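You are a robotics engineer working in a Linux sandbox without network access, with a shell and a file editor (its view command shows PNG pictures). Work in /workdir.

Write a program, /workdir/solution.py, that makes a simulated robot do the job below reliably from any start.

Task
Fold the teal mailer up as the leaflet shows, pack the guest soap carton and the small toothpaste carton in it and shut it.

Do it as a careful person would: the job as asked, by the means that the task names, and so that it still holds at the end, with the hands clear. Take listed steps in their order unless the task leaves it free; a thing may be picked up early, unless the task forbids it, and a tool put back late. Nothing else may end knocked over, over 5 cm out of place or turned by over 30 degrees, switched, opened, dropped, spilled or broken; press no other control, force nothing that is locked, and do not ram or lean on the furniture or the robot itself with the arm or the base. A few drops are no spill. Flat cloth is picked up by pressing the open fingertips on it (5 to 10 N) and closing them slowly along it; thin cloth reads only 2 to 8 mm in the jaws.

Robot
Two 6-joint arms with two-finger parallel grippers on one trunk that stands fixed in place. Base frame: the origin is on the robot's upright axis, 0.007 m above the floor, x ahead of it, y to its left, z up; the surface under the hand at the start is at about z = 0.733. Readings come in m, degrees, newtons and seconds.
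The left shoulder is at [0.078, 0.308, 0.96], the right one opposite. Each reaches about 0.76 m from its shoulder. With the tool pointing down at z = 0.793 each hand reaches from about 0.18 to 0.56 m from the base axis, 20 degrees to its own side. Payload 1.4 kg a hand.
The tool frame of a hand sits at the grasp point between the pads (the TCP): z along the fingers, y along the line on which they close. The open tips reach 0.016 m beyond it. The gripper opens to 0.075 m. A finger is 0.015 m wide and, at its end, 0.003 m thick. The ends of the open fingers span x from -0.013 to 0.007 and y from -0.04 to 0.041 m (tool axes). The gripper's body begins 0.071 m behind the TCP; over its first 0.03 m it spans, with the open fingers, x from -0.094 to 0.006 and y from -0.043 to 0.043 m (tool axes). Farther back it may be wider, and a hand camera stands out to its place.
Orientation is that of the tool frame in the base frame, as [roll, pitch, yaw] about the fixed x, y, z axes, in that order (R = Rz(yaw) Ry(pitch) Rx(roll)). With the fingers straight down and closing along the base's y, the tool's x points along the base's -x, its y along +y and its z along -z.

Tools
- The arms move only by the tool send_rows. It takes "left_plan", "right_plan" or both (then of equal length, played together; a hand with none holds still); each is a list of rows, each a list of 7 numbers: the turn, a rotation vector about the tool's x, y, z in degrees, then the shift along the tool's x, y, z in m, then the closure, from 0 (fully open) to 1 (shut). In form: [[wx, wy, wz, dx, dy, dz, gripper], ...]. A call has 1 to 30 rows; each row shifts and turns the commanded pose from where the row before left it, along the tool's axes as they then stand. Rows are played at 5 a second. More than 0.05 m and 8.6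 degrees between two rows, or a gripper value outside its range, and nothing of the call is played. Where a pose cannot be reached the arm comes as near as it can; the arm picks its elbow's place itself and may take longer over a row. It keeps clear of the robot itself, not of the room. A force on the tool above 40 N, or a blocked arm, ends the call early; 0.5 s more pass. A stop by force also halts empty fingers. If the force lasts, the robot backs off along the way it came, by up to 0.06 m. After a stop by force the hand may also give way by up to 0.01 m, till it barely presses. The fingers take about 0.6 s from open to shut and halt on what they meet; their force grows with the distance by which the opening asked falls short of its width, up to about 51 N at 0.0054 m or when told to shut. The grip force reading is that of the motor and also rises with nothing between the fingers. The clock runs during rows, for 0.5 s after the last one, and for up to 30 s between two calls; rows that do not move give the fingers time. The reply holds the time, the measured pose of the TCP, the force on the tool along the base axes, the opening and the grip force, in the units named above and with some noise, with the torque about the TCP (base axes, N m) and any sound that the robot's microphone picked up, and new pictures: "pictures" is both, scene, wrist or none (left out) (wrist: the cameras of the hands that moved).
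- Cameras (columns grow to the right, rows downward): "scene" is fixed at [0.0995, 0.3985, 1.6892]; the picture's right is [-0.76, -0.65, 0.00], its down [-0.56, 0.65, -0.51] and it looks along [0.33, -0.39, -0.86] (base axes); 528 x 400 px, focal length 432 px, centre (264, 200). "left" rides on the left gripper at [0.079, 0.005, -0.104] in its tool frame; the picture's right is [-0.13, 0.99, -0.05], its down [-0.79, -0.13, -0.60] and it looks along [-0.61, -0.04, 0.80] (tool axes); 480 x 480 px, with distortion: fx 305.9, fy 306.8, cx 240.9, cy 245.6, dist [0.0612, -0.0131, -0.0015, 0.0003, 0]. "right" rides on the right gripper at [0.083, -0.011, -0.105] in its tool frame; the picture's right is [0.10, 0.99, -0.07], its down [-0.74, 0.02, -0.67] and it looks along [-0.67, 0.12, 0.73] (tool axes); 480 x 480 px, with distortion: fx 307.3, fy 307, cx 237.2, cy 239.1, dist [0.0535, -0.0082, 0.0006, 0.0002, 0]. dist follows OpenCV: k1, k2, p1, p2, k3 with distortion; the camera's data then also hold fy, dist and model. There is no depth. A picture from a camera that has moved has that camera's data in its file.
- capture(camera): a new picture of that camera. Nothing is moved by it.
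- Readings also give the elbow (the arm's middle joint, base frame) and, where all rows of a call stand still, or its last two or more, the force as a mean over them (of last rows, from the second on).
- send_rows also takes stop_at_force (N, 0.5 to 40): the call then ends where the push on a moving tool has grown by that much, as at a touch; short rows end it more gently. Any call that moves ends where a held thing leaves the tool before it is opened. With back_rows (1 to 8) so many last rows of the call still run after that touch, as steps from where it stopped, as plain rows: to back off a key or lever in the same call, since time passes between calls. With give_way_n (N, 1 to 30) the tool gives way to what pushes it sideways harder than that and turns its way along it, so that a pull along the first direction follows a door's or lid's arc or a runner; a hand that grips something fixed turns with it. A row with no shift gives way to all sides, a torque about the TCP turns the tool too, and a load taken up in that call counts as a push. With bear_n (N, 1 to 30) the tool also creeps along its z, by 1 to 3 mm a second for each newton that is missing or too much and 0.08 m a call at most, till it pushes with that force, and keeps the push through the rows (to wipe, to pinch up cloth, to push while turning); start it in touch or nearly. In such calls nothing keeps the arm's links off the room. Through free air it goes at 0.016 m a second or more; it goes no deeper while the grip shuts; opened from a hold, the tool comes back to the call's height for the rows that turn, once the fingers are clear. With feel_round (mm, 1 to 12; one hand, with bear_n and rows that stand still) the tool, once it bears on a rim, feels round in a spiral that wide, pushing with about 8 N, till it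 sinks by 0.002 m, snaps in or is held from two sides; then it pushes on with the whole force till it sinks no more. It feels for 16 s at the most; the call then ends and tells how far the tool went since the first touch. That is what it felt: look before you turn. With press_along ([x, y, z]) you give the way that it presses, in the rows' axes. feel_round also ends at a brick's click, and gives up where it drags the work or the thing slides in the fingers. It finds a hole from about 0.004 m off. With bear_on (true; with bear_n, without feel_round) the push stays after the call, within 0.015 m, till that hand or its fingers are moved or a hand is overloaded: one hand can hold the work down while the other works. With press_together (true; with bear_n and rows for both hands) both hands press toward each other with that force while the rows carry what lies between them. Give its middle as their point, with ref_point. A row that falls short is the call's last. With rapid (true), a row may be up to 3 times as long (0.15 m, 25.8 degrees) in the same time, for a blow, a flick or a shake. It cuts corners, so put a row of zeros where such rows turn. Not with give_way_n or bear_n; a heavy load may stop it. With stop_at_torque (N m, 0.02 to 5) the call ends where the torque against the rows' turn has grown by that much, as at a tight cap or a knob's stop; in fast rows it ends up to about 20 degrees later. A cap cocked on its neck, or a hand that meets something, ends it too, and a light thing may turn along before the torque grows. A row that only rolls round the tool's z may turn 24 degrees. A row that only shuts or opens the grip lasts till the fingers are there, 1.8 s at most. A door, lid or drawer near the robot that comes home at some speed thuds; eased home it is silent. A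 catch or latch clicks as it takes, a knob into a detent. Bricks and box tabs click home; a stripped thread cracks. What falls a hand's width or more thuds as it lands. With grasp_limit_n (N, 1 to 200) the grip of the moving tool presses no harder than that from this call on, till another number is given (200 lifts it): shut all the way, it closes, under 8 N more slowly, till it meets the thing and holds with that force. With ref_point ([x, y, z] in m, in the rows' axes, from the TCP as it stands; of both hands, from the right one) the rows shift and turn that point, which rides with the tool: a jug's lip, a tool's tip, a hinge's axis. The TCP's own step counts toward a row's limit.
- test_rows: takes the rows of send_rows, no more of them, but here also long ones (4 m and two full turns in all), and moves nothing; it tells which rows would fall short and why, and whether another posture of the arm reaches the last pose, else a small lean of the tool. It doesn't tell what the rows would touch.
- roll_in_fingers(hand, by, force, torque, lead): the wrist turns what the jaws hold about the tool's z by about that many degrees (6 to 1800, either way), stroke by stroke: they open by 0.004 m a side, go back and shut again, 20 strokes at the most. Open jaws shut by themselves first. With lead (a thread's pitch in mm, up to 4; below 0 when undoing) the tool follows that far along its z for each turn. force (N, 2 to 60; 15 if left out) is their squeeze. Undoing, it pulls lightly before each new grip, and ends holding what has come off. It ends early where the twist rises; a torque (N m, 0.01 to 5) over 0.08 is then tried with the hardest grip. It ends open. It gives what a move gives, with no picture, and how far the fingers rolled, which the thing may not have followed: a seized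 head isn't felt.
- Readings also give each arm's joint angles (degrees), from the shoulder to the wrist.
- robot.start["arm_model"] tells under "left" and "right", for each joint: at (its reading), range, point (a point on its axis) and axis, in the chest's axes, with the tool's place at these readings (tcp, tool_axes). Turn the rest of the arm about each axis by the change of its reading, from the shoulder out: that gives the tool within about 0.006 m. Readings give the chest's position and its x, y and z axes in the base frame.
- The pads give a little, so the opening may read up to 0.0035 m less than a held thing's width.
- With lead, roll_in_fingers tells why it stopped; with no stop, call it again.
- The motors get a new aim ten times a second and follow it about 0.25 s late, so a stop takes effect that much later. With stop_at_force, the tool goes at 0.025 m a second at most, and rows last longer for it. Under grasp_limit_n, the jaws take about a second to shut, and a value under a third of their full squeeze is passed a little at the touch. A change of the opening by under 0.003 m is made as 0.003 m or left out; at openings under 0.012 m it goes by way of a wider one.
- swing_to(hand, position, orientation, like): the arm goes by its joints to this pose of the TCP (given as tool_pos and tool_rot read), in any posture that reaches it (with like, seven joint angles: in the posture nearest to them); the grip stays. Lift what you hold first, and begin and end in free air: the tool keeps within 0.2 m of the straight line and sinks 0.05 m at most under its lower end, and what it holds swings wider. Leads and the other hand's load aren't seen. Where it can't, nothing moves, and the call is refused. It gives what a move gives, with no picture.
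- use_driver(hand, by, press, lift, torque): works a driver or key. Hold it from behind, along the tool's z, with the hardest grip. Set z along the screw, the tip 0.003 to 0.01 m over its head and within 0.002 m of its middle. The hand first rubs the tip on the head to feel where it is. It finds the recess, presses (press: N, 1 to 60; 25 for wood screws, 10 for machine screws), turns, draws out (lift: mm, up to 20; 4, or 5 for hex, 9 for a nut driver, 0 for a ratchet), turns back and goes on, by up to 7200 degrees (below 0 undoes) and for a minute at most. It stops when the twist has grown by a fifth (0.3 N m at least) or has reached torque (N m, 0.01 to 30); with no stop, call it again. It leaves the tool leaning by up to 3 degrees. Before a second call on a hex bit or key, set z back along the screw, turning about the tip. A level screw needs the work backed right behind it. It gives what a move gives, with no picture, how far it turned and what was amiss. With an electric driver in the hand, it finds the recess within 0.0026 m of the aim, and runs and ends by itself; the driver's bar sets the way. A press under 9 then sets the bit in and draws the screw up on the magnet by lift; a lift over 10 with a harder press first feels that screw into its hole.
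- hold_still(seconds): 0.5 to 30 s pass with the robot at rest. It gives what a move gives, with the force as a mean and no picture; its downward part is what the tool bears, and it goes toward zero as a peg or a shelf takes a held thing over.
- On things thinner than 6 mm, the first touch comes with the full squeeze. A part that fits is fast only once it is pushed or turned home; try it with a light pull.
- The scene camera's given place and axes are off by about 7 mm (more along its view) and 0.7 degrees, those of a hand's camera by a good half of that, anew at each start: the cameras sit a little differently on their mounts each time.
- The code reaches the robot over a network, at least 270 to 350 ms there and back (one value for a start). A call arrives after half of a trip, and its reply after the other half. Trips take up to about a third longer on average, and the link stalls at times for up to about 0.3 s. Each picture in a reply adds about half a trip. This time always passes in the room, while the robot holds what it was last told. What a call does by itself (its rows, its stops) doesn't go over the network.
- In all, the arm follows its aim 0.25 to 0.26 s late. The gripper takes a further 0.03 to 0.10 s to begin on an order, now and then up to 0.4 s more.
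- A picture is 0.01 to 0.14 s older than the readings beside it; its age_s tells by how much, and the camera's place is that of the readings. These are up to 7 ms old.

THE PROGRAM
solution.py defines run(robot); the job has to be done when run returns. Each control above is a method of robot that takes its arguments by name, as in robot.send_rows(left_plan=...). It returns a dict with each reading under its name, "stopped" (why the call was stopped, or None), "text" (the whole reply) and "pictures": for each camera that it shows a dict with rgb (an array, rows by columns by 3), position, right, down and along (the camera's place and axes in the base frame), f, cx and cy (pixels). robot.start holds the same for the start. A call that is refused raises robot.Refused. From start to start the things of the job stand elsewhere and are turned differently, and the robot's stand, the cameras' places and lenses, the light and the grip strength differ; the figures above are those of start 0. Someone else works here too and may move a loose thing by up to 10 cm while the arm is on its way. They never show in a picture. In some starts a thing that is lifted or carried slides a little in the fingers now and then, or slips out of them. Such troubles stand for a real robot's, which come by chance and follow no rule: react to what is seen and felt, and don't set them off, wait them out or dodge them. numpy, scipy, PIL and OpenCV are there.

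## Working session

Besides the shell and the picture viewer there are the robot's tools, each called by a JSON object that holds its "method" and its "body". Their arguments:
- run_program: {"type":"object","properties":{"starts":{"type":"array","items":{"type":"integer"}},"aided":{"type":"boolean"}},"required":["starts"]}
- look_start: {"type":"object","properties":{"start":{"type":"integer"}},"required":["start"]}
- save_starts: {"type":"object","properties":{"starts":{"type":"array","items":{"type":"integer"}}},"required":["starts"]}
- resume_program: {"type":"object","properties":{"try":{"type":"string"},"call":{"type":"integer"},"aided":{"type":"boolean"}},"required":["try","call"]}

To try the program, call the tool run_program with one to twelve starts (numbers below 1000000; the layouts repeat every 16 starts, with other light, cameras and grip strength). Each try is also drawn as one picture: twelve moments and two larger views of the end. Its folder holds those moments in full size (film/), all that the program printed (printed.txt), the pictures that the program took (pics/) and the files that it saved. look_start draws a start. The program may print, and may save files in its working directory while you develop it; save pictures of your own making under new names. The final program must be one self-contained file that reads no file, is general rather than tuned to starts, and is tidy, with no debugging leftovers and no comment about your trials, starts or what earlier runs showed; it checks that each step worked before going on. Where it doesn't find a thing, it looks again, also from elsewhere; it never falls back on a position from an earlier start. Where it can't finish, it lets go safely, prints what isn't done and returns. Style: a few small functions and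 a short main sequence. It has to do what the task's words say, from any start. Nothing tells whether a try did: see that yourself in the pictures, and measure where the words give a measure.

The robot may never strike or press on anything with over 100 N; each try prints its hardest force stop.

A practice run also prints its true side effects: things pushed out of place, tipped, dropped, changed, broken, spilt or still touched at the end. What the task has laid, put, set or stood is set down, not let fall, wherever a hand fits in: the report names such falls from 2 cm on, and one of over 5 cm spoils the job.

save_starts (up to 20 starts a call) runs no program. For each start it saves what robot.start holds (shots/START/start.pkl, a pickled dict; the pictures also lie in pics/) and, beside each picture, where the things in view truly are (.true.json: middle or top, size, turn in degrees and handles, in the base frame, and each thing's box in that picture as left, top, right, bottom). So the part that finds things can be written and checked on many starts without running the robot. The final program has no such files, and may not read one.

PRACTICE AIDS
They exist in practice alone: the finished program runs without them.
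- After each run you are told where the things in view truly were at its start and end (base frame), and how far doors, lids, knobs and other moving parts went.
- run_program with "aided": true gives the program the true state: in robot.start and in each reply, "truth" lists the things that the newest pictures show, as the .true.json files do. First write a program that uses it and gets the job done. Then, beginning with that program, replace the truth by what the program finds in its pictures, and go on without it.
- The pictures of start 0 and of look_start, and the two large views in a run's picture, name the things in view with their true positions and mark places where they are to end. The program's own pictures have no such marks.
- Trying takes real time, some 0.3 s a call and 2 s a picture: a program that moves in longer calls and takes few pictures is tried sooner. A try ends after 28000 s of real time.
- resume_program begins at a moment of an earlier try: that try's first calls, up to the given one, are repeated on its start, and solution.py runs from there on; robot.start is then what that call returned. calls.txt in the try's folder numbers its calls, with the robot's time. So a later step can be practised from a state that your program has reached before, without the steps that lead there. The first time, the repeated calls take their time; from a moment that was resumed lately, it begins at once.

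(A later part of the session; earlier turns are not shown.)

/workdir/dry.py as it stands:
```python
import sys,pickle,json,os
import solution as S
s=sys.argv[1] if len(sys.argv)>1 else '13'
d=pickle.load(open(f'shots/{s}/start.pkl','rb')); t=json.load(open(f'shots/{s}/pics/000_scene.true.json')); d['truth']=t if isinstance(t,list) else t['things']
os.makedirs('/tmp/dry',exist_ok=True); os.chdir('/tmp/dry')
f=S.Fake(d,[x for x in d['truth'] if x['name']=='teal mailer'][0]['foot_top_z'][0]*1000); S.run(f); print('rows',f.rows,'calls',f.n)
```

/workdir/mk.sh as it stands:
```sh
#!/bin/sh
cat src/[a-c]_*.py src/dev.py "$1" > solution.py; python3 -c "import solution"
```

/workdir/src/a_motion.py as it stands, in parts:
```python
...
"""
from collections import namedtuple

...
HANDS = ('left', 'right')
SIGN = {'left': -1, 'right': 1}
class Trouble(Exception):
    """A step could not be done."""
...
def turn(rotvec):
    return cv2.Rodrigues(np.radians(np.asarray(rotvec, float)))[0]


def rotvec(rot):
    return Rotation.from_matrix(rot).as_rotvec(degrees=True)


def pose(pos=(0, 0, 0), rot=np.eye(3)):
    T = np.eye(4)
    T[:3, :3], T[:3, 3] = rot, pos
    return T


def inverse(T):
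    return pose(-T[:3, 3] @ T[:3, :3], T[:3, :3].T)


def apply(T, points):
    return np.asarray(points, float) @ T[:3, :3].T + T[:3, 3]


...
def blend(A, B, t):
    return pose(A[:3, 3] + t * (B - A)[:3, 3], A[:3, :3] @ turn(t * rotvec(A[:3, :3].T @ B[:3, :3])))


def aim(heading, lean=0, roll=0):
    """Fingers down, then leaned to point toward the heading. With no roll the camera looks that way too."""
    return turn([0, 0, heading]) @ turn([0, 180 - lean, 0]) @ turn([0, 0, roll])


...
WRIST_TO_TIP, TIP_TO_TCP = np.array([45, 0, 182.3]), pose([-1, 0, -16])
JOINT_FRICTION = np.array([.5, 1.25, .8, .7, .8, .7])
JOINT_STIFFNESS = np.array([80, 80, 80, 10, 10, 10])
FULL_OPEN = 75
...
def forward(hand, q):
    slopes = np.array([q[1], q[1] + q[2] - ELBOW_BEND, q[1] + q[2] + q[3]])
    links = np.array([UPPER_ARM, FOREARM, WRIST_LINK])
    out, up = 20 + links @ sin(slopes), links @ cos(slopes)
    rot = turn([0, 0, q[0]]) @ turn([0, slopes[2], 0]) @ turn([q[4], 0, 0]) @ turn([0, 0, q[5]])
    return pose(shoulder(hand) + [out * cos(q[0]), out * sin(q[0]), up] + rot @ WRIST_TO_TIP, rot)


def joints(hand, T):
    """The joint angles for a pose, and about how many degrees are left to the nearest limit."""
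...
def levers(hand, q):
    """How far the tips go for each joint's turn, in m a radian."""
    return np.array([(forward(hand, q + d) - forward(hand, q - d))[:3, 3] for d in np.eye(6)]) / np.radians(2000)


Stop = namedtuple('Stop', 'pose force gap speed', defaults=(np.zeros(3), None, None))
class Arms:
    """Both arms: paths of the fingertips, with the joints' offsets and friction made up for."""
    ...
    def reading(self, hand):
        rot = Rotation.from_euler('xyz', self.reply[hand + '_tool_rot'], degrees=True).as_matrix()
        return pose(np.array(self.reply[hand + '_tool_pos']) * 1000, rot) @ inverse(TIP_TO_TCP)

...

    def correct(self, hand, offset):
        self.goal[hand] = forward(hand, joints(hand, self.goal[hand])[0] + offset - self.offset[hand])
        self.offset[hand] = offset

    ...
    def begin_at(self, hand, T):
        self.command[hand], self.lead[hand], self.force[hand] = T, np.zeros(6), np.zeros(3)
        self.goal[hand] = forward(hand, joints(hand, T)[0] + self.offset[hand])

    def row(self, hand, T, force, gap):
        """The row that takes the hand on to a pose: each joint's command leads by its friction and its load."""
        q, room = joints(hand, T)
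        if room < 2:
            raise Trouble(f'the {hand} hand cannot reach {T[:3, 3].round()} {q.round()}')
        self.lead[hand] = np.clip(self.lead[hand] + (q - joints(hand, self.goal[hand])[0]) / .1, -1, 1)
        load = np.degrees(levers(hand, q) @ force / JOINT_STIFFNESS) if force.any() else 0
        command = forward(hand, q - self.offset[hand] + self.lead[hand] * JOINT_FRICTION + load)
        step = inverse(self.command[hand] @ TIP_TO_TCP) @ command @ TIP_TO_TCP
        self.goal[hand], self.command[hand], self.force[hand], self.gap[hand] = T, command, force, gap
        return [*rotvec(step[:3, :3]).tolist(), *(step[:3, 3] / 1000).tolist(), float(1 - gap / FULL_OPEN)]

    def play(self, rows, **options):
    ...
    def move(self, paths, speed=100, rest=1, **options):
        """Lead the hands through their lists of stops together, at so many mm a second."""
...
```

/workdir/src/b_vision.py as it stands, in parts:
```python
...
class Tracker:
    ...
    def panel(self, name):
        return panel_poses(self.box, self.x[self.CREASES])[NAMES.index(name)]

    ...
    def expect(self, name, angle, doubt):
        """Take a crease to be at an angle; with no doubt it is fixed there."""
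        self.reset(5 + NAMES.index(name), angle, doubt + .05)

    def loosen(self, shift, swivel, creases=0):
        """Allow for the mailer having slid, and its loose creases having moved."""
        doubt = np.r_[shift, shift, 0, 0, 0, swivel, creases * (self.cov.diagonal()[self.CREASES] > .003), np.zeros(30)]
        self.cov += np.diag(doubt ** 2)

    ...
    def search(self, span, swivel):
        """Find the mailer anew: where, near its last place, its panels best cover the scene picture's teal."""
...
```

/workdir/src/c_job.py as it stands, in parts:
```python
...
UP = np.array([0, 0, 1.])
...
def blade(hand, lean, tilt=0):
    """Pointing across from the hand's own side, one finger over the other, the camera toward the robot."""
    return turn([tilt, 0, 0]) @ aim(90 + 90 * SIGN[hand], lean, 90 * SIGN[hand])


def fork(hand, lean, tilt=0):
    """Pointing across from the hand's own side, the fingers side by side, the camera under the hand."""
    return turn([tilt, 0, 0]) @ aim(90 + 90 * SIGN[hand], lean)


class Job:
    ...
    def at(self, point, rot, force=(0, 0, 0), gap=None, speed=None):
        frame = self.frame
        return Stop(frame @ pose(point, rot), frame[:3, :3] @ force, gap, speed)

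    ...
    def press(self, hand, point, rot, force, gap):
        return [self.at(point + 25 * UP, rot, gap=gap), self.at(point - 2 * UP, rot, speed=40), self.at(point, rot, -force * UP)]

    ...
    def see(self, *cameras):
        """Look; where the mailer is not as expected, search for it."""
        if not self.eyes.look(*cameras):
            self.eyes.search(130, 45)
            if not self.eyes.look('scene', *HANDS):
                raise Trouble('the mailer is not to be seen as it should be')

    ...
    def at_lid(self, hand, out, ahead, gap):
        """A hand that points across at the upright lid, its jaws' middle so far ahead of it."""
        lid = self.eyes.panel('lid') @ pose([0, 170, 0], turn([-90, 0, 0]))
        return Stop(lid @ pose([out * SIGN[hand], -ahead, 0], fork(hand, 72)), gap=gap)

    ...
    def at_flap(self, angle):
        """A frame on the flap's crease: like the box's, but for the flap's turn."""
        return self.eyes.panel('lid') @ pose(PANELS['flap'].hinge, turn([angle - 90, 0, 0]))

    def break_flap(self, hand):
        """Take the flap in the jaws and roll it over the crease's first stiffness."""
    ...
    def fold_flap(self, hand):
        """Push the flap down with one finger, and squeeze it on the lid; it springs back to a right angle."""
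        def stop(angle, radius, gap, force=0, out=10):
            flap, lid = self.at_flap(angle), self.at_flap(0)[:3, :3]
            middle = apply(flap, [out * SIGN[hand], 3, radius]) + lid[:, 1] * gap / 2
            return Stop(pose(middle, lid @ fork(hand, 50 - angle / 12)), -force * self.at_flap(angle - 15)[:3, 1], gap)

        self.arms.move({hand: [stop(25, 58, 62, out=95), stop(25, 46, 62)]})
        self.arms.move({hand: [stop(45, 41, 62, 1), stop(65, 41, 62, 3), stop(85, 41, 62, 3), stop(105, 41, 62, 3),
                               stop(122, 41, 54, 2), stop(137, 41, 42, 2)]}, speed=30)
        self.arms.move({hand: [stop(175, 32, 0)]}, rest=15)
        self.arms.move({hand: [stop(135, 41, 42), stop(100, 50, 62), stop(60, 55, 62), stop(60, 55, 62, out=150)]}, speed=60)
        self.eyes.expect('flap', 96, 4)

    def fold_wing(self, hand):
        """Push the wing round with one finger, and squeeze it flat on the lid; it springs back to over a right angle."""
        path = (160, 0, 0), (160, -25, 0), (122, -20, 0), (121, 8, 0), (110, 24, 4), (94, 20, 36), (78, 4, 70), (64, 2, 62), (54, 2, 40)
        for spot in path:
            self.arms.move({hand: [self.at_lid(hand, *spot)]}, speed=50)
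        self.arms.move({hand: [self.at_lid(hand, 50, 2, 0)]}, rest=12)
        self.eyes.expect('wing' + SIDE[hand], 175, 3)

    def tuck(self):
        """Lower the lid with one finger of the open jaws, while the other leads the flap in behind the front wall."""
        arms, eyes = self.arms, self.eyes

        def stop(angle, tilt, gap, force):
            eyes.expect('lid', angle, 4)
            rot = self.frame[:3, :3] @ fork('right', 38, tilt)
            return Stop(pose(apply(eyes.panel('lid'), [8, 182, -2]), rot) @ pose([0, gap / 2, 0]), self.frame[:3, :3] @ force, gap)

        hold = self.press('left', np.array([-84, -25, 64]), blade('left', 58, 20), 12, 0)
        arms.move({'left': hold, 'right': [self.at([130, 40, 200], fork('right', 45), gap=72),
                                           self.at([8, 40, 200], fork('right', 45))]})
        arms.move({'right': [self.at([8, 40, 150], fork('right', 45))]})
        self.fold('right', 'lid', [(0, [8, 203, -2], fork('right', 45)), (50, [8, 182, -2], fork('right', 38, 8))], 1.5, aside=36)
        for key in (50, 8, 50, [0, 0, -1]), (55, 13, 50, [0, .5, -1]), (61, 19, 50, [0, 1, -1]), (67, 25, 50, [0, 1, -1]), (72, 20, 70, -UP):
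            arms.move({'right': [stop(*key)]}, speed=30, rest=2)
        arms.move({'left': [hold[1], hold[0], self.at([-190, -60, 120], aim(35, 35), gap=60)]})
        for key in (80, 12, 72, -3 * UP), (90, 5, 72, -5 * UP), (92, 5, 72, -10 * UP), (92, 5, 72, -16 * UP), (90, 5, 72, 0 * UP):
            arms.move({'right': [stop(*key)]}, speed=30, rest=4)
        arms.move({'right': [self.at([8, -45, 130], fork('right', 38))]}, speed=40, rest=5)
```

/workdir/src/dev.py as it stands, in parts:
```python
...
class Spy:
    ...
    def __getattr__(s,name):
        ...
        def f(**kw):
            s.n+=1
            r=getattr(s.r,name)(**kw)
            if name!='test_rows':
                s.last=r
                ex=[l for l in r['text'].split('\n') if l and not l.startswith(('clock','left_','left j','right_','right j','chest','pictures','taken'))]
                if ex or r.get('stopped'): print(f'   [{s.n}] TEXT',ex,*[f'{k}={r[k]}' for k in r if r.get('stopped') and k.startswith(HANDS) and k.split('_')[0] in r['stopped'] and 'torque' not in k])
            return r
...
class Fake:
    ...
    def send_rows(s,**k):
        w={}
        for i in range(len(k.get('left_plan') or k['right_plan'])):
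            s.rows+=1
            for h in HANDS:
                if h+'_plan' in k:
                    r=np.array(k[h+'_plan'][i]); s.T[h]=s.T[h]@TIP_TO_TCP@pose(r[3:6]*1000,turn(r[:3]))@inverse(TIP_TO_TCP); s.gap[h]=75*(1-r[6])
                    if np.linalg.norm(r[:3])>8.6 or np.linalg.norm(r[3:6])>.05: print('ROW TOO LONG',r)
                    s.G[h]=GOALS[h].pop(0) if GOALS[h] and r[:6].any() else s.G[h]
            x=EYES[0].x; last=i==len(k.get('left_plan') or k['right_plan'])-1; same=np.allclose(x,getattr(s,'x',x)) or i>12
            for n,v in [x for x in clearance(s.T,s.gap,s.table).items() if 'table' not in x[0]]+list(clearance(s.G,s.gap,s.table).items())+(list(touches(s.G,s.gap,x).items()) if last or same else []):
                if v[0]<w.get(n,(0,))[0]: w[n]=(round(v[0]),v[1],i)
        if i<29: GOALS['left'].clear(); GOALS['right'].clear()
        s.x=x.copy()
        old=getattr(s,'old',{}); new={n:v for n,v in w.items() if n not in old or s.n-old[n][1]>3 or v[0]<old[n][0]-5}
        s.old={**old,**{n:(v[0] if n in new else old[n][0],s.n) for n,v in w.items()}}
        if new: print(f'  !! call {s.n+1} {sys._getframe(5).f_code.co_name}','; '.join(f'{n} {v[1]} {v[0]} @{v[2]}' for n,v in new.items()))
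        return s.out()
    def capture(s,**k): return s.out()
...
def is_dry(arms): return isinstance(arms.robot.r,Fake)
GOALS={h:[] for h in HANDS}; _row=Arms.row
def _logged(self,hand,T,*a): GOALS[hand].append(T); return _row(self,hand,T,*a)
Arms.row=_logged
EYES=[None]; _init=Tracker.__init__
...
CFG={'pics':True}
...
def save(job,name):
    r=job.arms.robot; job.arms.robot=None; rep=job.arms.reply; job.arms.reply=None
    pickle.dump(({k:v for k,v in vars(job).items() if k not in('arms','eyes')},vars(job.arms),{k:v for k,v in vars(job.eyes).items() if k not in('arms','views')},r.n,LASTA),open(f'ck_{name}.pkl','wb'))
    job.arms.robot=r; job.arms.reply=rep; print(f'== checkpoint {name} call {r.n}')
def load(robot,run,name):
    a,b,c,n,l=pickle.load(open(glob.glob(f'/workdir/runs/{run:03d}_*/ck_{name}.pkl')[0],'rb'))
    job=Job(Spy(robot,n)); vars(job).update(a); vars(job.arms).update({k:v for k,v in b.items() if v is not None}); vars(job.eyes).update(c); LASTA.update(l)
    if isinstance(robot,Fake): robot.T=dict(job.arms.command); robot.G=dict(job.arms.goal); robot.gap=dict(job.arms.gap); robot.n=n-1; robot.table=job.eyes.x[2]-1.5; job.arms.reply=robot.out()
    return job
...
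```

```bash
cd /workdir
python3 - <<'EOF'
s=open('src/c_job.py').read()
a=s.index("    def tuck(self")
s=s[:a]+'''    def break_lid(self):
        """Roll the lid forward with both hands, which hold the wings; then let the wings go."""
        for angle in 15, 30, 45, 58, 45, 31:
            self.eyes.expect('lid', angle, 5)
            self.arms.move({h: [self.at_lid(h, 50, 2, 0)] for h in HANDS}, rest=12 * (angle > 50))
        self.arms.move({h: [self.at_lid(h, 52, 8, 44), self.at_lid(h, 70, 12, 60), self.at_lid(h, 120, 12, 60)] for h in HANDS}, speed=50)
        for side in '+-':
            self.eyes.expect('wing' + side, 102, 5)

    def tuck(self):
        """Lower the lid with one finger of the open jaws, while the other leads the flap in behind the front wall."""
        arms, eyes = self.arms, self.eyes

        def stop(lid, flap, radius, force, away=0):
            eyes.expect('lid', lid, 4)
            rear = apply(inverse(self.frame) @ eyes.panel('lid'), [5, 178, -2])
            span = apply(inverse(self.frame) @ self.at_flap(flap), [5, 2, radius]) - rear
            rot = fork('right', 36, np.degrees(np.arctan(span[2] / span[1])))
            return self.at(rear + span / 2 + away * UP, rot, force, min(np.linalg.norm(span), FULL_OPEN))

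        hold, lid = self.press('left', np.array([-84, -25, 64]), blade('left', 58, 20), 14, 0), eyes.angle('lid')
        arms.move({'left': hold, 'right': [self.at([130, -10, 185], fork('right', 40), gap=72), stop(lid, 90, 48, 0 * UP, 60)]})
        for key in ((lid, 92, 48, [0, 0, 0]), (42, 98, 48, [0, 0, -1]), (48, 114, 48, [0, 1, -2]), (57, 114, 47, [0, 1.5, -2]),
                    (64, 113, 40, [0, 1.5, -3]), (71, 108, 30, [0, 1, -4]), (77, 70, 24, [0, 0, -4])):
            arms.move({'right': [stop(*key)]}, speed=30, rest=2)
        arms.move({'left': [hold[1], hold[0], self.at([-190, -60, 120], aim(35, 35), gap=60)]})
        for key in (84, 30, 20, -4 * UP), (90, 5, 20, -5 * UP), (92, 5, 20, -10 * UP), (92, 5, 20, -16 * UP), (90, 5, 20, 0 * UP):
            arms.move({'right': [stop(*key)]}, speed=30, rest=4)
        arms.move({'right': [stop(*key, 70)]}, speed=40, rest=5)
'''
open('src/c_job.py','w').write(s)
EOF
cat > e22.py <<'EOF'
def view(job):
    job.arms.move({h:[job.at([190*s,-60,120],aim(90+55*s,35),gap=60)] for h,s in SIGN.items()},speed=150,rest=2); job.eyes.loosen(6,3,3); job.see('scene',*HANDS)
def main(robot):
    job=load(robot,53,'lidheld'); arms=job.arms; eyes=job.eyes
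    job.break_flap('right'); job.fold_flap('right'); job.fold_wing('right')
    arms.move({'left':[job.at_lid('left',66,0,40),job.at_lid('left',160,0,40)]})
    job.fold_wing('left'); save(job,'pinched')
    CFG['rep']=('break_lid','tuck'); CFG['shoot']=('tuck',); arms.robot.capture(camera='scene')
    job.break_lid(); view(job); save(job,'wings')
    job.tuck(); eyes.expect('flap',90,0); eyes.expect('lid',88,5); arms.robot.hold_still(seconds=10); view(job); save(job,'shut')
EOF
./mk.sh e22.py && python3 dry.py 12
```

```text
  !! call 253 break_flap r fing/flap  -1 @4
  !! call 257 fold_flap r body/flap  -11 @16
  !! call 258 fold_flap r fing/lid  -5 @16; r fing/flap  -6 @1
  !! call 265 fold_wing r fing/wing+  -2 @2
  !! call 268 fold_wing r body/wing+  -1 @2
  !! call 269 fold_wing r fing/wing+  -2 @12; r fing/lid  -2 @12
  !! call 276 fold_wing l fing/wing-  -2 @2
  !! call 279 fold_wing l body/wing-  -1 @2
  !! call 280 fold_wing l fing/wing-  -2 @12; l fing/lid  -2 @12
== checkpoint pinched call 280
== checkpoint wings call 289
== checkpoint shut call 336
rows 462 calls 336
```

{"method": "resume_program", "body": {"try": "053_start12", "call": 251, "aided": true}}

```text
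start 12: the program ran to its end; ended at 608 s after 57 calls; force stops 0; side effects: gift box lid is still touched; gift box flap is still touched; gift box left dust is still touched; gift box left roll is still touched; picture: runs/056_start12/film.png
truly, at the start (base frame, m): teal mailer middle [0.437, -0.099, 0.737], turned -102.0 degrees; guest soap carton middle [0.53, 0.239, 0.745], turned 87.0 degrees; teal mailer inside top [0.441, -0.099, 0.738], turned -102.0 degrees; small toothpaste carton middle [0.558, -0.36, 0.745], turned -51.0 degrees; teal mailer right inner wall middle [0.397, -0.289, 0.737], turned to 0.0 degrees (shut 90.0, open 0.0); teal mailer right wall top middle [0.404, -0.255, 0.737], turned to 0.0 degrees (shut 90.0, open 0.0); teal mailer right outer wall middle [0.411, -0.221, 0.737], turned to -0.0 degrees (shut 90.0, open 0.0); teal mailer right front ear middle [0.328, -0.193, 0.737], turned to -0.0 degrees (shut 90.0, open 0.0); teal mailer left inner wall middle [0.477, 0.091, 0.737], turned to 0.0 degrees (shut 90.0, open 0.0)
truly, at the end (base frame, m): teal mailer middle [0.449, -0.004, 0.737], turned -95.0 degrees; guest soap carton middle [0.487, 0.284, 0.745], turned 27.0 degrees; small toothpaste carton middle [0.558, -0.36, 0.745], turned -51.0 degrees; teal mailer tuck flap middle [0.404, 0.0, 0.814], turned to 113.7 degrees (shut 90.0, open 0.0); teal mailer left wall top middle [0.457, 0.086, 0.8], turned to 84.6 degrees (shut 90.0, open 0.0); teal mailer left lid wing middle [0.452, 0.073, 0.8], turned to 102.0 degrees (shut 90.0, open 0.0); teal mailer lid middle [0.454, -0.005, 0.821], turned to 67.0 degrees (shut 90.0, open 0.0); teal mailer left front ear middle [0.425, 0.088, 0.767],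 turned to 89.5 degrees (shut 90.0, open 0.0); teal mailer left inner wall middle [0.456, 0.082, 0.77], turned to 94.7 degrees (shut 90.0, open 0.0); teal mailer left outer wall middle [0.457, 0.089, 0.769], turned to 89.6 degrees (shut 90.0, open 0.0); teal mailer front wall middle [0.392, 0.001, 0.768], turned to 89.5 degrees (shut 90.0, open 0.0); teal mailer right lid wing middle [0.438, -0.08, 0.8], turned to 103.3 degrees (shut 90.0, open 0.0); teal mailer right wall top middle [0.441, -0.094, 0.801], turned to 81.9 degrees (shut 90.0, open 0.0); teal mailer right inner wall middle [0.441, -0.09, 0.77], turned to 97.4 degrees (shut 90.0, open 0.0); teal mailer right front ear middle [0.409, -0.091, 0.767], turned to 89.5 degrees (shut 90.0, open 0.0); teal mailer back wall middle [0.505, -0.009, 0.769], turned to 90.4 degrees (shut 90.0, open 0.0)
truly, parts that move: teal mailer right inner wall turns from 90 (shut) to 0 (open) degrees: 0 at the start, 0 to 97.5 on the way, 97.4 at the end; teal mailer right wall top turns from 90 (shut) to 0 (open) degrees: 0 at the start, 0 to 81.9 on the way, 81.9 at the end; teal mailer right outer wall turns from 90 (shut) to 0 (open) degrees: -0 at the start, -0 to 89.6 on the way, 89.6 at the end; teal mailer right front ear turns from 90 (shut) to 0 (open) degrees: -0 at the start, -0 to 89.5 on the way, 89.5 at the end; teal mailer left inner wall turns from 90 (shut) to 0 (open) degrees: 0 at the start, 0 to 101.1 on the way, 94.7 at the end; teal mailer left wall top turns from 90 (shut) to 0 (open) degrees: 78.1 at the start, 78.1 to 84.6 on the way, 84.6 at the end; teal mailer left front ear turns from 90 (shut) to 0 (open) degrees: 89.5 at the start, 89.5 to 89.6 on the way, 89.5 at the end; teal mailer right lid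 wing turns from 90 (shut) to 0 (open) degrees: -1.4 at the start, -1.4 to 172 on the way, 103.3 at the end
== checkpoint pinched call 280
282 break_l r w5 [ 53.2  42.5 106.3] F [-2.3  2.1  0.3] back=90 bearL=90 bearR=90 flap=95 innerL=99 innerR=97 lid=9 outerL=90 outerR=90 topL=80 topR=82 wingL=172 wingR=172 [8 3 0]
283 break_l r w5 [ 52.5  32.7 102.2] F [-1.4  1.4  1. ] back=91 lid=23 [9 5 0]
284 break_l r w5 [53.  24.4 94.1] F [-1.6  1.2  0.4] fearL=90 fearR=90 lid=39 [9 7 0]
285 break_l r w5 [53.4 19.3 85.6] F [-1.2  0.3 -0. ] lid=53 [9 9 0]
286 break_l r w6 [54.3 29.4 97.5] F [-2.1  0.7 -0.6] lid=40 [11 14  1]
287 break_l r w6 [ 53.7  36.5 101.9] F [-1.8  0.6 -0.4] lid=26 [ 9 11  0]
288 break_l r w60 [120.   28.4 101.4] F [-0.1  0.2  0.1] lid=25 wingL=99 wingR=104 [ 7 21  0]
[292] look s37/60 l172/183 r147/161 [440   7 -95] err[-5 12  0] back=90/nan lid=27/25 flap=92/95 topR=81/82 bearR=90/nan wingR=107/104 fearL=90/90 wingL=104/99
== checkpoint wings call 292
   [293] TEXT ['heard: click, click']
295 tuck r w72 [  0.5  -5.7 187.8] F [0.7 0.5 1. ] front=89 innerL=97 topL=82 [12  6  0]
298 tuck r w72 [  1.7  -5.9 122.9] F [0.4 0.7 1. ] lid=31 [12  6  0]
301 tuck r w68 [  3.5 -16.9 106.2] F [ 0.2  0.1 -0.2] flap=102 lid=44 [12  6  0]
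304 tuck r w57 [  4.6 -17.   95.6] F [-0.1  1.5 -2. ] flap=115 innerL=96 lid=52 topL=83 [12  5  0]
307 tuck r w57 [  4.4 -20.5  85. ] F [-0.4  1.9 -2.1] lid=61 [12  5  0]
   [308] TEXT ['stopped in row 4 (right hand): the held thing left the tool; the commanded pose is now the measured one'] left_tool_pos=[0.4251, 0.0939, 0.8217] left_tool_rot=[-118.6, 24.4, 172.6] left_force=[-0.7, 1.0, 2.4] left_mean force=[3.26, -0.1, 10.49] left_gripper_width=0.0 left_finger_force=44.1 left_joint angles=[9.1, 40.0, 0.0, 110.7, 2.2, 29.3, 3.2] left_elbow=[0.2471, 0.2699, 1.162] right_tool_pos=[0.4224, -0.0099, 0.8313] right_tool_rot=[-153.4, 33.0, -81.2] right_force=[-0.4, 1.5, 1.8] right_mean force=[-2.76, -1.41, 7.09] right_gripper_width=0.0547 right_finger_force=0.0 right_joint angles=[38.5, 26.0, 0.0, 117.4, -3.4, 78.4, -48.1] right_elbow=[0.1659, -0.216, 1.1971]
EXC Trouble('a move ended early: stopped in row 4 (right hand): the held thing left the tool; the commanded pose is now the measured one') [('main', 1004), ('tuck', 815), ('_dev_move', 984), ('move', 188), ('play', 174)]
```

```bash
cd /workdir && python3 - <<'EOF'
s=open('src/a_motion.py').read()
a=s.index("    def row(self")
s=s[:a]+'''    def step(self, hand, stop):
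        """The TCP's step that takes the hand on to a stop: each joint's command leads by its friction and its load."""
        q, room = joints(hand, stop.pose)
        self.lead[hand] = np.clip(self.lead[hand] + (q - joints(hand, self.goal[hand])[0]) / .1, -1, 1)
        load = np.degrees(levers(hand, q) @ stop.force / JOINT_STIFFNESS) if stop.force.any() else 0
        command = forward(hand, q - self.offset[hand] + self.lead[hand] * JOINT_FRICTION + load)
        step = inverse(self.command[hand] @ TIP_TO_TCP) @ command @ TIP_TO_TCP
        self.goal[hand], self.command[hand], self.force[hand], self.gap[hand] = stop.pose, command, stop.force, stop.gap
        return step

    def send(self, moments, **options):
        """Play some moments, each with a stop for every hand that moves. Returns how many were played."""
        plans, ends = {h + '_plan': [] for h in moments[0]}, []
        for moment in moments:
            steps = {h: self.step(h, stop) for h, stop in moment.items()}
            n = int(max(max(np.linalg.norm(rotvec(T[:3, :3])) / 8, np.linalg.norm(T[:3, 3]) / 48) for T in steps.values())) + 1
            for hand, T in steps.items():
                spin, closure = rotvec(T[:3, :3]) / n, 1 - self.gap[hand] / FULL_OPEN
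                plans[hand + '_plan'] += [np.r_[spin, T[:3, 3] @ turn(spin * k) / n / 1000, closure].round(7).tolist() for k in range(n)]
            ends.append(len(plans[hand + '_plan']))
        self.reply = self.robot.send_rows(pictures='none', **plans, **options)
        self.clicks += self.reply['text'].count('click')
        stopped = self.reply['stopped'] or ''
        if not stopped and 'short' not in self.reply['text']:
            return len(moments)
        for hand in moments[0]:
            self.begin_at(hand, self.reading(hand))
        if 'left the tool' not in stopped:
            raise Trouble(f'a move ended early: {stopped}')
        return np.searchsorted(ends, int(re.search(r'row (\\d+)', stopped)[1])) + 1

    def move(self, paths, speed=100, rest=1, **options):
        """Lead the hands through their lists of stops together, at so many mm a second."""
        moments = [{h: Stop(self.goal[h], self.force[h], self.gap[h]) for h in paths}]
        for i in range(max(map(len, paths.values()))):
            legs = {h: (moments[-1][h], path[min(i, len(path) - 1)]) for h, path in paths.items()}
            n = max(max(np.linalg.norm((b.pose - a.pose)[:3, 3]) * 5 / (b.speed or speed),
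                        np.linalg.norm(rotvec(a.pose[:3, :3].T @ b.pose[:3, :3])) / 4 + np.linalg.norm(b.force - a.force) / 3, 1)
                    for a, b in legs.values())
            for t in np.linspace(0, 1, int(np.ceil(n)) + 1)[1:]:
                moments.append({h: Stop(blend(a.pose, b.pose, t), a.force + t * (b.force - a.force),
                                        a.gap if b.gap is None else a.gap + t * (b.gap - a.gap)) for h, (a, b) in legs.items()})
        moments = moments[1:] + moments[-1:] * rest
        for hand in paths:
            for moment in moments:
                if joints(hand, moment[hand].pose)[1] < 1:
                    raise Trouble(f'the {hand} hand cannot reach {moment[hand].pose[:3, 3].round()} {joints(hand, moment[hand].pose)[0].round()}')
        while moments:
            moments = moments[self.send(moments[:24], **options):]

'''
s=s.replace("from collections import namedtuple","import re\nfrom collections import namedtuple")
open('src/a_motion.py','w').write(s)
d=open('src/dev.py').read()
d=d.replace("""_row=Arms.row
def _logged(self,hand,T,*a): GOALS[hand].append(T); return _row(self,hand,T,*a)
Arms.row=_logged""","""_row=Arms.step
def _logged(self,hand,stop): GOALS[hand].append(stop.pose); return _row(self,hand,stop)
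Arms.step=_logged""").replace("if GOALS[h] and r[:6].any() else","if GOALS[h] else").replace("        if i<29: GOALS","        GOALS")
open('src/dev.py','w').write(d)
EOF
cat > e23.py <<'EOF'
def view(job):
    job.arms.move({h:[job.at([190*s,-60,120],aim(90+55*s,35),gap=60)] for h,s in SIGN.items()},speed=150,rest=2); job.eyes.loosen(6,3,3); job.see('scene',*HANDS)
def main(robot):
    job=load(robot,56,'wings'); arms=job.arms; eyes=job.eyes
    CFG['rep']=('break_lid','tuck'); CFG['shoot']=('tuck',)
    global rep
    old=rep
    def rep(job,*a):
        print('   L',job.arms.reply.get('left_force'),job.arms.reply.get('left_mean force'),end=' '); old(job,*a)
    job.tuck(); eyes.expect('flap',90,0); eyes.expect('lid',88,5); arms.robot.hold_still(seconds=10); view(job); save(job,'shut')
EOF
./mk.sh e23.py && python3 dry.py 12 | tail -c 200
```

```text
4, 0.5, 1.2] None    L [-0.4, 0.5, 1.2] None    L [-0.4, 0.5, 1.2] None    L [-0.4, 0.5, 1.2] None    L [-0.4, 0.5, 1.2] None    L [-0.4, 0.5, 1.2] None == checkpoint shut call 340
rows 154 calls 340
```

{"method": "resume_program", "body": {"try": "056_start12", "call": 292, "aided": true}}

```text
start 12: the program ran to its end; ended at 658 s after 51 calls; force stops 0; side effects: none; picture: runs/057_start12/film.png
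truly, at the start (base frame, m): teal mailer middle [0.437, -0.099, 0.737], turned -102.0 degrees; guest soap carton middle [0.53, 0.239, 0.745], turned 87.0 degrees; teal mailer inside top [0.441, -0.099, 0.738], turned -102.0 degrees; small toothpaste carton middle [0.558, -0.36, 0.745], turned -51.0 degrees; teal mailer right inner wall middle [0.397, -0.289, 0.737], turned to 0.0 degrees (shut 90.0, open 0.0); teal mailer right wall top middle [0.404, -0.255, 0.737], turned to 0.0 degrees (shut 90.0, open 0.0); teal mailer right outer wall middle [0.411, -0.221, 0.737], turned to -0.0 degrees (shut 90.0, open 0.0); teal mailer right front ear middle [0.328, -0.193, 0.737], turned to -0.0 degrees (shut 90.0, open 0.0); teal mailer left inner wall middle [0.477, 0.091, 0.737], turned to 0.0 degrees (shut 90.0, open 0.0)
truly, at the end (base frame, m): teal mailer middle [0.445, -0.009, 0.737], turned -99.0 degrees; guest soap carton middle [0.487, 0.284, 0.745], turned 27.0 degrees; small toothpaste carton middle [0.558, -0.36, 0.745], turned -51.0 degrees; teal mailer right wall top middle [0.431, -0.098, 0.801], turned to 81.9 degrees (shut 90.0, open 0.0); teal mailer right lid wing middle [0.429, -0.084, 0.796], turned to 103.2 degrees (shut 90.0, open 0.0); teal mailer left wall top middle [0.459, 0.08, 0.8], turned to 83.0 degrees (shut 90.0, open 0.0); teal mailer right outer wall middle [0.43, -0.102, 0.769], turned to 89.6 degrees (shut 90.0, open 0.0); teal mailer right inner wall middle [0.431, -0.095, 0.77], turned to 97.4 degrees (shut 90.0, open 0.0); teal mailer left lid wing middle [0.453, 0.067, 0.796], turned to 103.2 degrees (shut 90.0, open 0.0); teal mailer left outer wall middle [0.46, 0.083, 0.769], turned to 89.6 degrees (shut 90.0, open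 0.0); teal mailer tuck flap middle [0.394, -0.001, 0.806], turned to 102.9 degrees (shut 90.0, open 0.0); teal mailer lid middle [0.448, -0.01, 0.817], turned to 71.0 degrees (shut 90.0, open 0.0); teal mailer front wall middle [0.389, 0.0, 0.768], turned to 89.3 degrees (shut 90.0, open 0.0)
truly, parts that move: teal mailer right inner wall turns from 90 (shut) to 0 (open) degrees: 0 at the start, 0 to 97.5 on the way, 97.4 at the end; teal mailer right wall top turns from 90 (shut) to 0 (open) degrees: 0 at the start, 0 to 81.9 on the way, 81.9 at the end; teal mailer right outer wall turns from 90 (shut) to 0 (open) degrees: -0 at the start, -0 to 89.6 on the way, 89.6 at the end; teal mailer right front ear turns from 90 (shut) to 0 (open) degrees: -0 at the start, -0 to 89.5 on the way, 89.5 at the end; teal mailer left inner wall turns from 90 (shut) to 0 (open) degrees: 0 at the start, 0 to 101.1 on the way, 96.3 at the end; teal mailer left wall top turns from 90 (shut) to 0 (open) degrees: 78.1 at the start, 78.1 to 83 on the way, 83 at the end; teal mailer left front ear turns from 90 (shut) to 0 (open) degrees: 89.5 at the start, 89.5 to 89.5 on the way, 89.5 at the end; teal mailer right lid wing turns from 90 (shut) to 0 (open) degrees: -1.4 at the start, -1.4 to 172 on the way, 103.2 at the end
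 tuck r w72 [  1.8  -6.6 122.5] F [0.8 0.7 1.8] flap=96 lid=32 [12  6  0]
   L [3.3, -0.4, 11.3] [3.34, -0.22, 10.41] 302 tuck r w67 [  5.2 -16.8 105.6] F [-0.1  0.2 -0.6] fearL=90 flap=104 lid=45 [12  6  0]
   L [4.3, -0.2, 10.2] [3.72, -0.55, 10.36] 305 tuck r w57 [  5.7 -17.5  94.3] F [ 0.1  1.1 -1. ] fearR=90 flap=115 innerL=97 lid=53 topL=82 [12  5  0]
   L [1.9, -1.7, 9.7] [3.38, -0.42, 10.33] 308 tuck r w57 [  6.1 -20.5  84.5] F [-0.6  2.3 -2.5] lid=61 [12  5  0]
   L [3.2, -1.0, 11.0] [3.66, -0.41, 10.48] 311 tuck r w56 [  6.3 -20.3  81.8] F [-1.   1.9 -3.9] back=90 lid=64 [12  5  0]
   [312] TEXT ['stopped in row 4 (right hand): the held thing left the tool; the commanded pose is now the measured one'] left_tool_pos=[0.4254, 0.0938, 0.8221] left_tool_rot=[-118.6, 24.7, 172.6] left_force=[0.3, 1.1, 1.7] left_mean force=[2.9, -0.48, 10.29] left_gripper_width=0.0 left_finger_force=44.8 left_joint angles=[9.1, 39.9, 0.0, 110.7, 1.9, 29.3, 3.1] left_elbow=[0.247, 0.2701, 1.163] right_tool_pos=[0.4205, -0.0113, 0.8289] right_tool_rot=[-158.8, 33.9, -84.0] right_force=[-2.1, -0.3, 3.1] right_mean force=[-5.65, -2.9, 7.59] right_gripper_width=0.0543 right_finger_force=1.5 right_joint angles=[37.2, 27.1, 0.0, 114.2, 1.9, 75.1, -47.2] right_elbow=[0.172, -0.215, 1.1951]
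   L [0.3, 1.1, 1.7] [2.9, -0.48, 10.29] 314 tuck r w54 [  4.7 -21.1  78. ] F [0. 0. 0.] innerL=96 lid=72 topL=83 wingL=104 [12  5  0]
   L [-0.6, 0.5, 1.5] [-0.17, 0.47, 1.02] 317 tuck r w67 [  4.7 -24.7  74.7] F [-0.3 -0.6 -4.5] back=91 flap=102 lid=73 wingL=109 [11  6  0]
   L [3.6, 0.3, 0.2] None 320 tuck l w60 [-182.3  -44.6  154. ] F [ 10.7  13.6 -32.2] lid=75 wingL=103 [17  9  0]
   L [3.7, -0.4, 0.3] [3.29, -0.14, 0.09] 323 tuck r w71 [  7.9 -26.2  67. ] F [ 0.3 -1.8 -2.2] flap=95 lid=87 [17  8  0]
   L [2.9, -0.5, -0.4] [3.3, -0.21, 0.35] 326 tuck r w71 [  8.1 -27.1  63.7] F [-0.9 -1.2 -4.8] lid=91 [17  7  0]
   L [3.0, 0.6, 0.6] [3.27, -0.19, 0.3] 329 tuck r w71 [  7.5 -28.8  61.3] F [ 0.3 -1.8 -7.5] [17  7  0]
   L [3.5, 0.8, 0.9] [3.21, -0.04, -0.1] 332 tuck r w71 [  9.5 -30.3  58.6] F [  1.1  -2.4 -11.1] [17  7  0]
   L [3.3, -0.7, -0.7] [3.1, -0.02, 0.14] 335 tuck r w71 [  4.9 -29.8  65.7] F [-0.7 -0.5 -1.1] [16  6  0]
   L [3.8, -1.5, 0.7] [3.05, -0.01, 0.13] 338 tuck r w71 [  7.7 -35.6 131.3] F [-0.7  0.2 -1.4] flap=103 lid=71 [15  6  0]
[343] look s66/80 l125/204 r128/148 [440   5 -98] err[-5 14  0] back=94/nan lid=79/71 flap=90/103 wingR=107/103
== checkpoint shut call 343
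```

```bash
cd /workdir
python3 - <<'EOF'
s=open('src/a_motion.py').read()
s=s.replace('''        for hand in moments[0]:
            self.begin_at(hand, self.reading(hand))
        if 'left the tool' not in stopped:
            raise Trouble(f'a move ended early: {stopped}')
        return np.searchsorted(ends, int(re.search(r'row (\\d+)', stopped)[1])) + 1
''','''        idle = {hand: self.now(hand) for hand in HANDS}
        for hand in HANDS:
            self.begin_at(hand, self.reading(hand))
        if 'left the tool' not in stopped:
            raise Trouble(f'a move ended early: {stopped}')
        played = np.searchsorted(ends, int(re.search(r'row (\\d+)', stopped)[1]))
        return [idle | moment for moment in moments[played:]]
''').replace("            return len(moments)\n","            return moments[24:]\n").replace("        for moment in moments:\n            steps","        for moment in moments[:24]:\n            steps")
s=s.replace('Play some moments, each with a stop for every hand that moves. Returns how many were played.','Play the first of some moments, each with a stop for every hand that moves. Returns those left to play.')
s=s.replace("moments = moments[self.send(moments[:24], **options):]","moments = self.send(moments, **options)")
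s=s.replace("{h: Stop(self.goal[h], self.force[h], self.gap[h]) for h in paths}]","{h: self.now(h) for h in paths}]")
s=s.replace("    def correct(self","    def now(self, hand):\n        return Stop(self.goal[hand], self.force[hand], self.gap[hand])\n\n    def correct(self")
open('src/a_motion.py','w').write(s)
s=open('src/c_job.py').read()
s=s.replace('''stop(122, 41, 54, 2), stop(137, 41, 42, 2)]}, speed=30)
        self.arms.move({hand: [stop(175, 32, 0)]}, rest=15)
        self.arms.move({hand: [stop(135, 41, 42), stop(100, 50, 62), stop(60, 55, 62), stop(60, 55, 62, out=150)]}, speed=60)
        self.eyes.expect('flap', 96, 4)''','''stop(122, 41, 54, 2), stop(133, 41, 42, 2)]}, speed=30, rest=8)
        self.arms.move({hand: [stop(100, 43, 62), stop(60, 50, 62), stop(45, 55, 62, out=150)]}, speed=60)
        self.eyes.expect('flap', 76, 5)''')
s=s.replace("stop(lid, 90, 48, 0 * UP, 60)","stop(lid, 75, 44, 0 * UP, 50)").replace("((lid, 92, 48, [0, 0, 0]), (42, 98, 48, [0, 0, -1]), (48, 114, 48, [0, 1, -2]), (57, 114, 47, [0, 1.5, -2]),","((lid, 76, 44, [0, 0, 0]), (36, 95, 45, [0, .5, -2]), (44, 114, 45, [0, 1, -2]), (55, 114, 45, [0, 1.5, -2]),")
s=s.replace("[5, 178, -2]","[5, 182, -2]")
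open('src/c_job.py','w').write(s)
d=open('src/dev.py').read()
d=d.replace("""and k.split('_')[0] in r['stopped'] and""","""and 'left the tool' not in r['stopped'] and k.split('_')[0] in r['stopped'] and""")
open('src/dev.py','w').write(d)
EOF
./mk.sh e22.py && python3 dry.py 12 | tail -n 6
```

```text
  !! call 279 fold_wing l body/wing-  -1 @2
  !! call 280 fold_wing l fing/wing-  -2 @12; l fing/lid  -2 @12
== checkpoint pinched call 280
== checkpoint wings call 289
EXC Trouble('the right hand cannot reach [424.  -2. 923.] [ 27.  62.  26.  94. -44. -53.]') [('main', 1023), ('tuck', 831), ('_dev_move', 1003), ('move', 206)]
rows 297 calls 289
```

{"method": "resume_program", "body": {"try": "053_start12", "call": 251, "aided": true}}

```text
start 12: the program ran to its end; ended at 582 s after 41 calls; force stops 0; side effects: none; picture: runs/058_start12/film.png
truly, at the start (base frame, m): teal mailer middle [0.437, -0.099, 0.737], turned -102.0 degrees; guest soap carton middle [0.53, 0.239, 0.745], turned 87.0 degrees; teal mailer inside top [0.441, -0.099, 0.738], turned -102.0 degrees; small toothpaste carton middle [0.558, -0.36, 0.745], turned -51.0 degrees; teal mailer right inner wall middle [0.397, -0.289, 0.737], turned to 0.0 degrees (shut 90.0, open 0.0); teal mailer right wall top middle [0.404, -0.255, 0.737], turned to 0.0 degrees (shut 90.0, open 0.0); teal mailer right outer wall middle [0.411, -0.221, 0.737], turned to -0.0 degrees (shut 90.0, open 0.0); teal mailer right front ear middle [0.328, -0.193, 0.737], turned to -0.0 degrees (shut 90.0, open 0.0); teal mailer left inner wall middle [0.477, 0.091, 0.737], turned to 0.0 degrees (shut 90.0, open 0.0)
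truly, at the end (base frame, m): teal mailer middle [0.446, -0.002, 0.737], turned -97.0 degrees; guest soap carton middle [0.487, 0.284, 0.745], turned 27.0 degrees; teal mailer inside top [0.45, -0.002, 0.738], turned -97.0 degrees; small toothpaste carton middle [0.558, -0.36, 0.745], turned -51.0 degrees; teal mailer left wall top middle [0.458, 0.088, 0.801], turned to 80.2 degrees (shut 90.0, open 0.0); teal mailer left lid wing middle [0.466, 0.075, 0.839], turned to 98.9 degrees (shut 90.0, open 0.0); teal mailer left front ear middle [0.425, 0.092, 0.768], turned to 89.5 degrees (shut 90.0, open 0.0); teal mailer right wall top middle [0.435, -0.091, 0.801], turned to 81.9 degrees (shut 90.0, open 0.0); teal mailer right lid wing middle [0.447, -0.079, 0.84], turned to 103.5 degrees (shut 90.0, open 0.0); teal mailer right front ear middle [0.403, -0.087, 0.768], turned to 89.5 degrees (shut 90.0, open 0.0); teal mailer left outer wall middle [0.458, 0.091, 0.769], turned to 89.6 degrees (shut 90.0, open 0.0); teal mailer left inner wall middle [0.457, 0.084, 0.77], turned to 99.1 degrees (shut 90.0, open 0.0); teal mailer right outer wall middle [0.434, -0.095, 0.769], turned to 89.6 degrees (shut 90.0, open 0.0); teal mailer right inner wall middle [0.435, -0.088, 0.77], turned to 97.4 degrees (shut 90.0, open 0.0); teal mailer tuck flap middle [0.425, 0.001, 0.895], turned to 69.7 degrees (shut 90.0, open 0.0); teal mailer front wall middle [0.389, 0.005, 0.768], turned to 88.1 degrees (shut 90.0, open 0.0)
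truly, parts that move: teal mailer right inner wall turns from 90 (shut) to 0 (open) degrees: 0 at the start, 0 to 97.5 on the way, 97.4 at the end; teal mailer right wall top turns from 90 (shut) to 0 (open) degrees: 0 at the start, 0 to 81.9 on the way, 81.9 at the end; teal mailer right outer wall turns from 90 (shut) to 0 (open) degrees: -0 at the start, -0 to 89.6 on the way, 89.6 at the end; teal mailer right front ear turns from 90 (shut) to 0 (open) degrees: -0 at the start, -0 to 89.5 on the way, 89.5 at the end; teal mailer left inner wall turns from 90 (shut) to 0 (open) degrees: 0 at the start, 0 to 101.1 on the way, 99.1 at the end; teal mailer left wall top turns from 90 (shut) to 0 (open) degrees: 78.1 at the start, 78.1 to 80.2 on the way, 80.2 at the end; teal mailer left front ear turns from 90 (shut) to 0 (open) degrees: 89.5 at the start, 89.5 to 89.5 on the way, 89.5 at the end; teal mailer right lid wing turns from 90 (shut) to 0 (open) degrees: -1.4 at the start, -1.4 to 172 on the way, 103.5 at the end
== checkpoint pinched call 280
282 break_l r w5 [ 51.1  41.7 107.3] F [-1.3  2.   1.1] back=90 bearL=90 bearR=90 flap=70 innerL=99 innerR=97 lid=10 outerL=90 outerR=90 topL=80 topR=82 wingL=172 wingR=172 [6 2 0]
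283 break_l r w5 [ 51.6  32.7 103.3] F [-0.6  0.8  1.1] back=91 lid=24 [6 6 0]
284 break_l r w5 [51.6 24.5 94.8] F [-0.5  0.5  1.2] fearL=90 fearR=90 lid=39 [7 8 0]
285 break_l r w5 [51.7 18.1 86.3] F [ 0.2 -0.6  0.5] lid=54 [7 9 0]
286 break_l r w5 [52.7 28.2 97.5] F [-0.9 -0.1 -0.5] lid=40 [ 8 13  1]
287 break_l r w5 [ 51.7  36.6 102.5] F [-0.7  0.3 -0.2] lid=26 [ 6 11  0]
288 break_l r w60 [119.5  29.4 101.6] F [0.2 0.1 0.2] lid=25 wingL=99 wingR=104 [ 4 22  0]
[292] look s42/65 l138/154 r121/131 [441  11 -96] err[-5 13  0] back=91/nan lid=26/nan flap=70/70 topR=81/82 bearR=90/nan wingR=103/104 fearL=90/90 wingL=101/99
== checkpoint wings call 292
EXC Trouble('the right hand cannot reach [437.   6. 925.] [ 27.  68.  14.  98. -44. -48.]') [('main', 1023), ('tuck', 831), ('_dev_move', 1003), ('move', 206)]
```

```bash
cd /workdir && python3 - <<'EOF'
s=open('src/c_job.py').read()
s=s.replace('''            rear = apply(inverse(self.frame) @ eyes.panel('lid'), [5, 182, -2])
            span = apply(inverse(self.frame) @ self.at_flap(flap), [5, 2, radius]) - rear
            rot = fork('right', 36, np.degrees(np.arctan(span[2] / span[1])))
            return self.at(rear + span / 2 + away * UP, rot, force, min(np.linalg.norm(span), FULL_OPEN))
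''','''            front = apply(inverse(self.frame) @ self.at_flap(flap), [5, 2, radius])
            span = apply(inverse(self.frame) @ eyes.panel('lid'), [5, 182, -2]) - front
            rot = fork('right', 46 - lid / 6, max(np.degrees(np.arctan(span[2] / span[1])), -8))
            gap = min(np.linalg.norm(span), FULL_OPEN)
            return self.at(front - rot[:, 1] * gap / 2 + away * UP, rot, force, gap)
''')
s=s.replace("stop(lid, 75, 44, 0 * UP, 50)","stop(lid, flap, 45, 0 * UP, 25)").replace("((lid, 76, 44, [0, 0, 0]), (36, 95, 45, [0, .5, -2]), (44, 114, 45, [0, 1, -2]), (55, 114, 45, [0, 1.5, -2]),","((lid, flap, 45, [0, 0, -1]), (30, 84, 45, [0, 2, -2]), (37, 99, 45, [0, 2, -2]), (45, 114, 45, [0, 2, -2]), (55, 114, 45, [0, 1.5, -2]),")
s=s.replace("hold, lid = self.press('left', np.array([-84, -25, 64]), blade('left', 58, 20), 14, 0), eyes.angle('lid')","hold = self.press('left', np.array([-86, -25, 64]), blade('left', 58, 20), 14, 0)\n        lid, flap = eyes.angle('lid'), eyes.angle('flap')")
open('src/c_job.py','w').write(s)
EOF
cat > e23.py <<'EOF'
def view(job):
    job.arms.move({h:[job.at([190*s,-60,120],aim(90+55*s,35),gap=60)] for h,s in SIGN.items()},speed=150,rest=2); job.eyes.loosen(6,3,3); job.see('scene',*HANDS)
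def main(robot):
    job=load(robot,58,'wings'); arms=job.arms; eyes=job.eyes
    CFG['rep']=('break_lid','tuck'); CFG['shoot']=('tuck',)
    job.tuck(); eyes.expect('flap',90,0); eyes.expect('lid',88,5); arms.robot.hold_still(seconds=30); view(job); save(job,'shut')
EOF
./mk.sh e23.py && python3 dry.py 12 | tail -n 6
```

```text
  !! call 303 tuck r fing/flap  -2 @5
== checkpoint shut call 343
rows 154 calls 343
```

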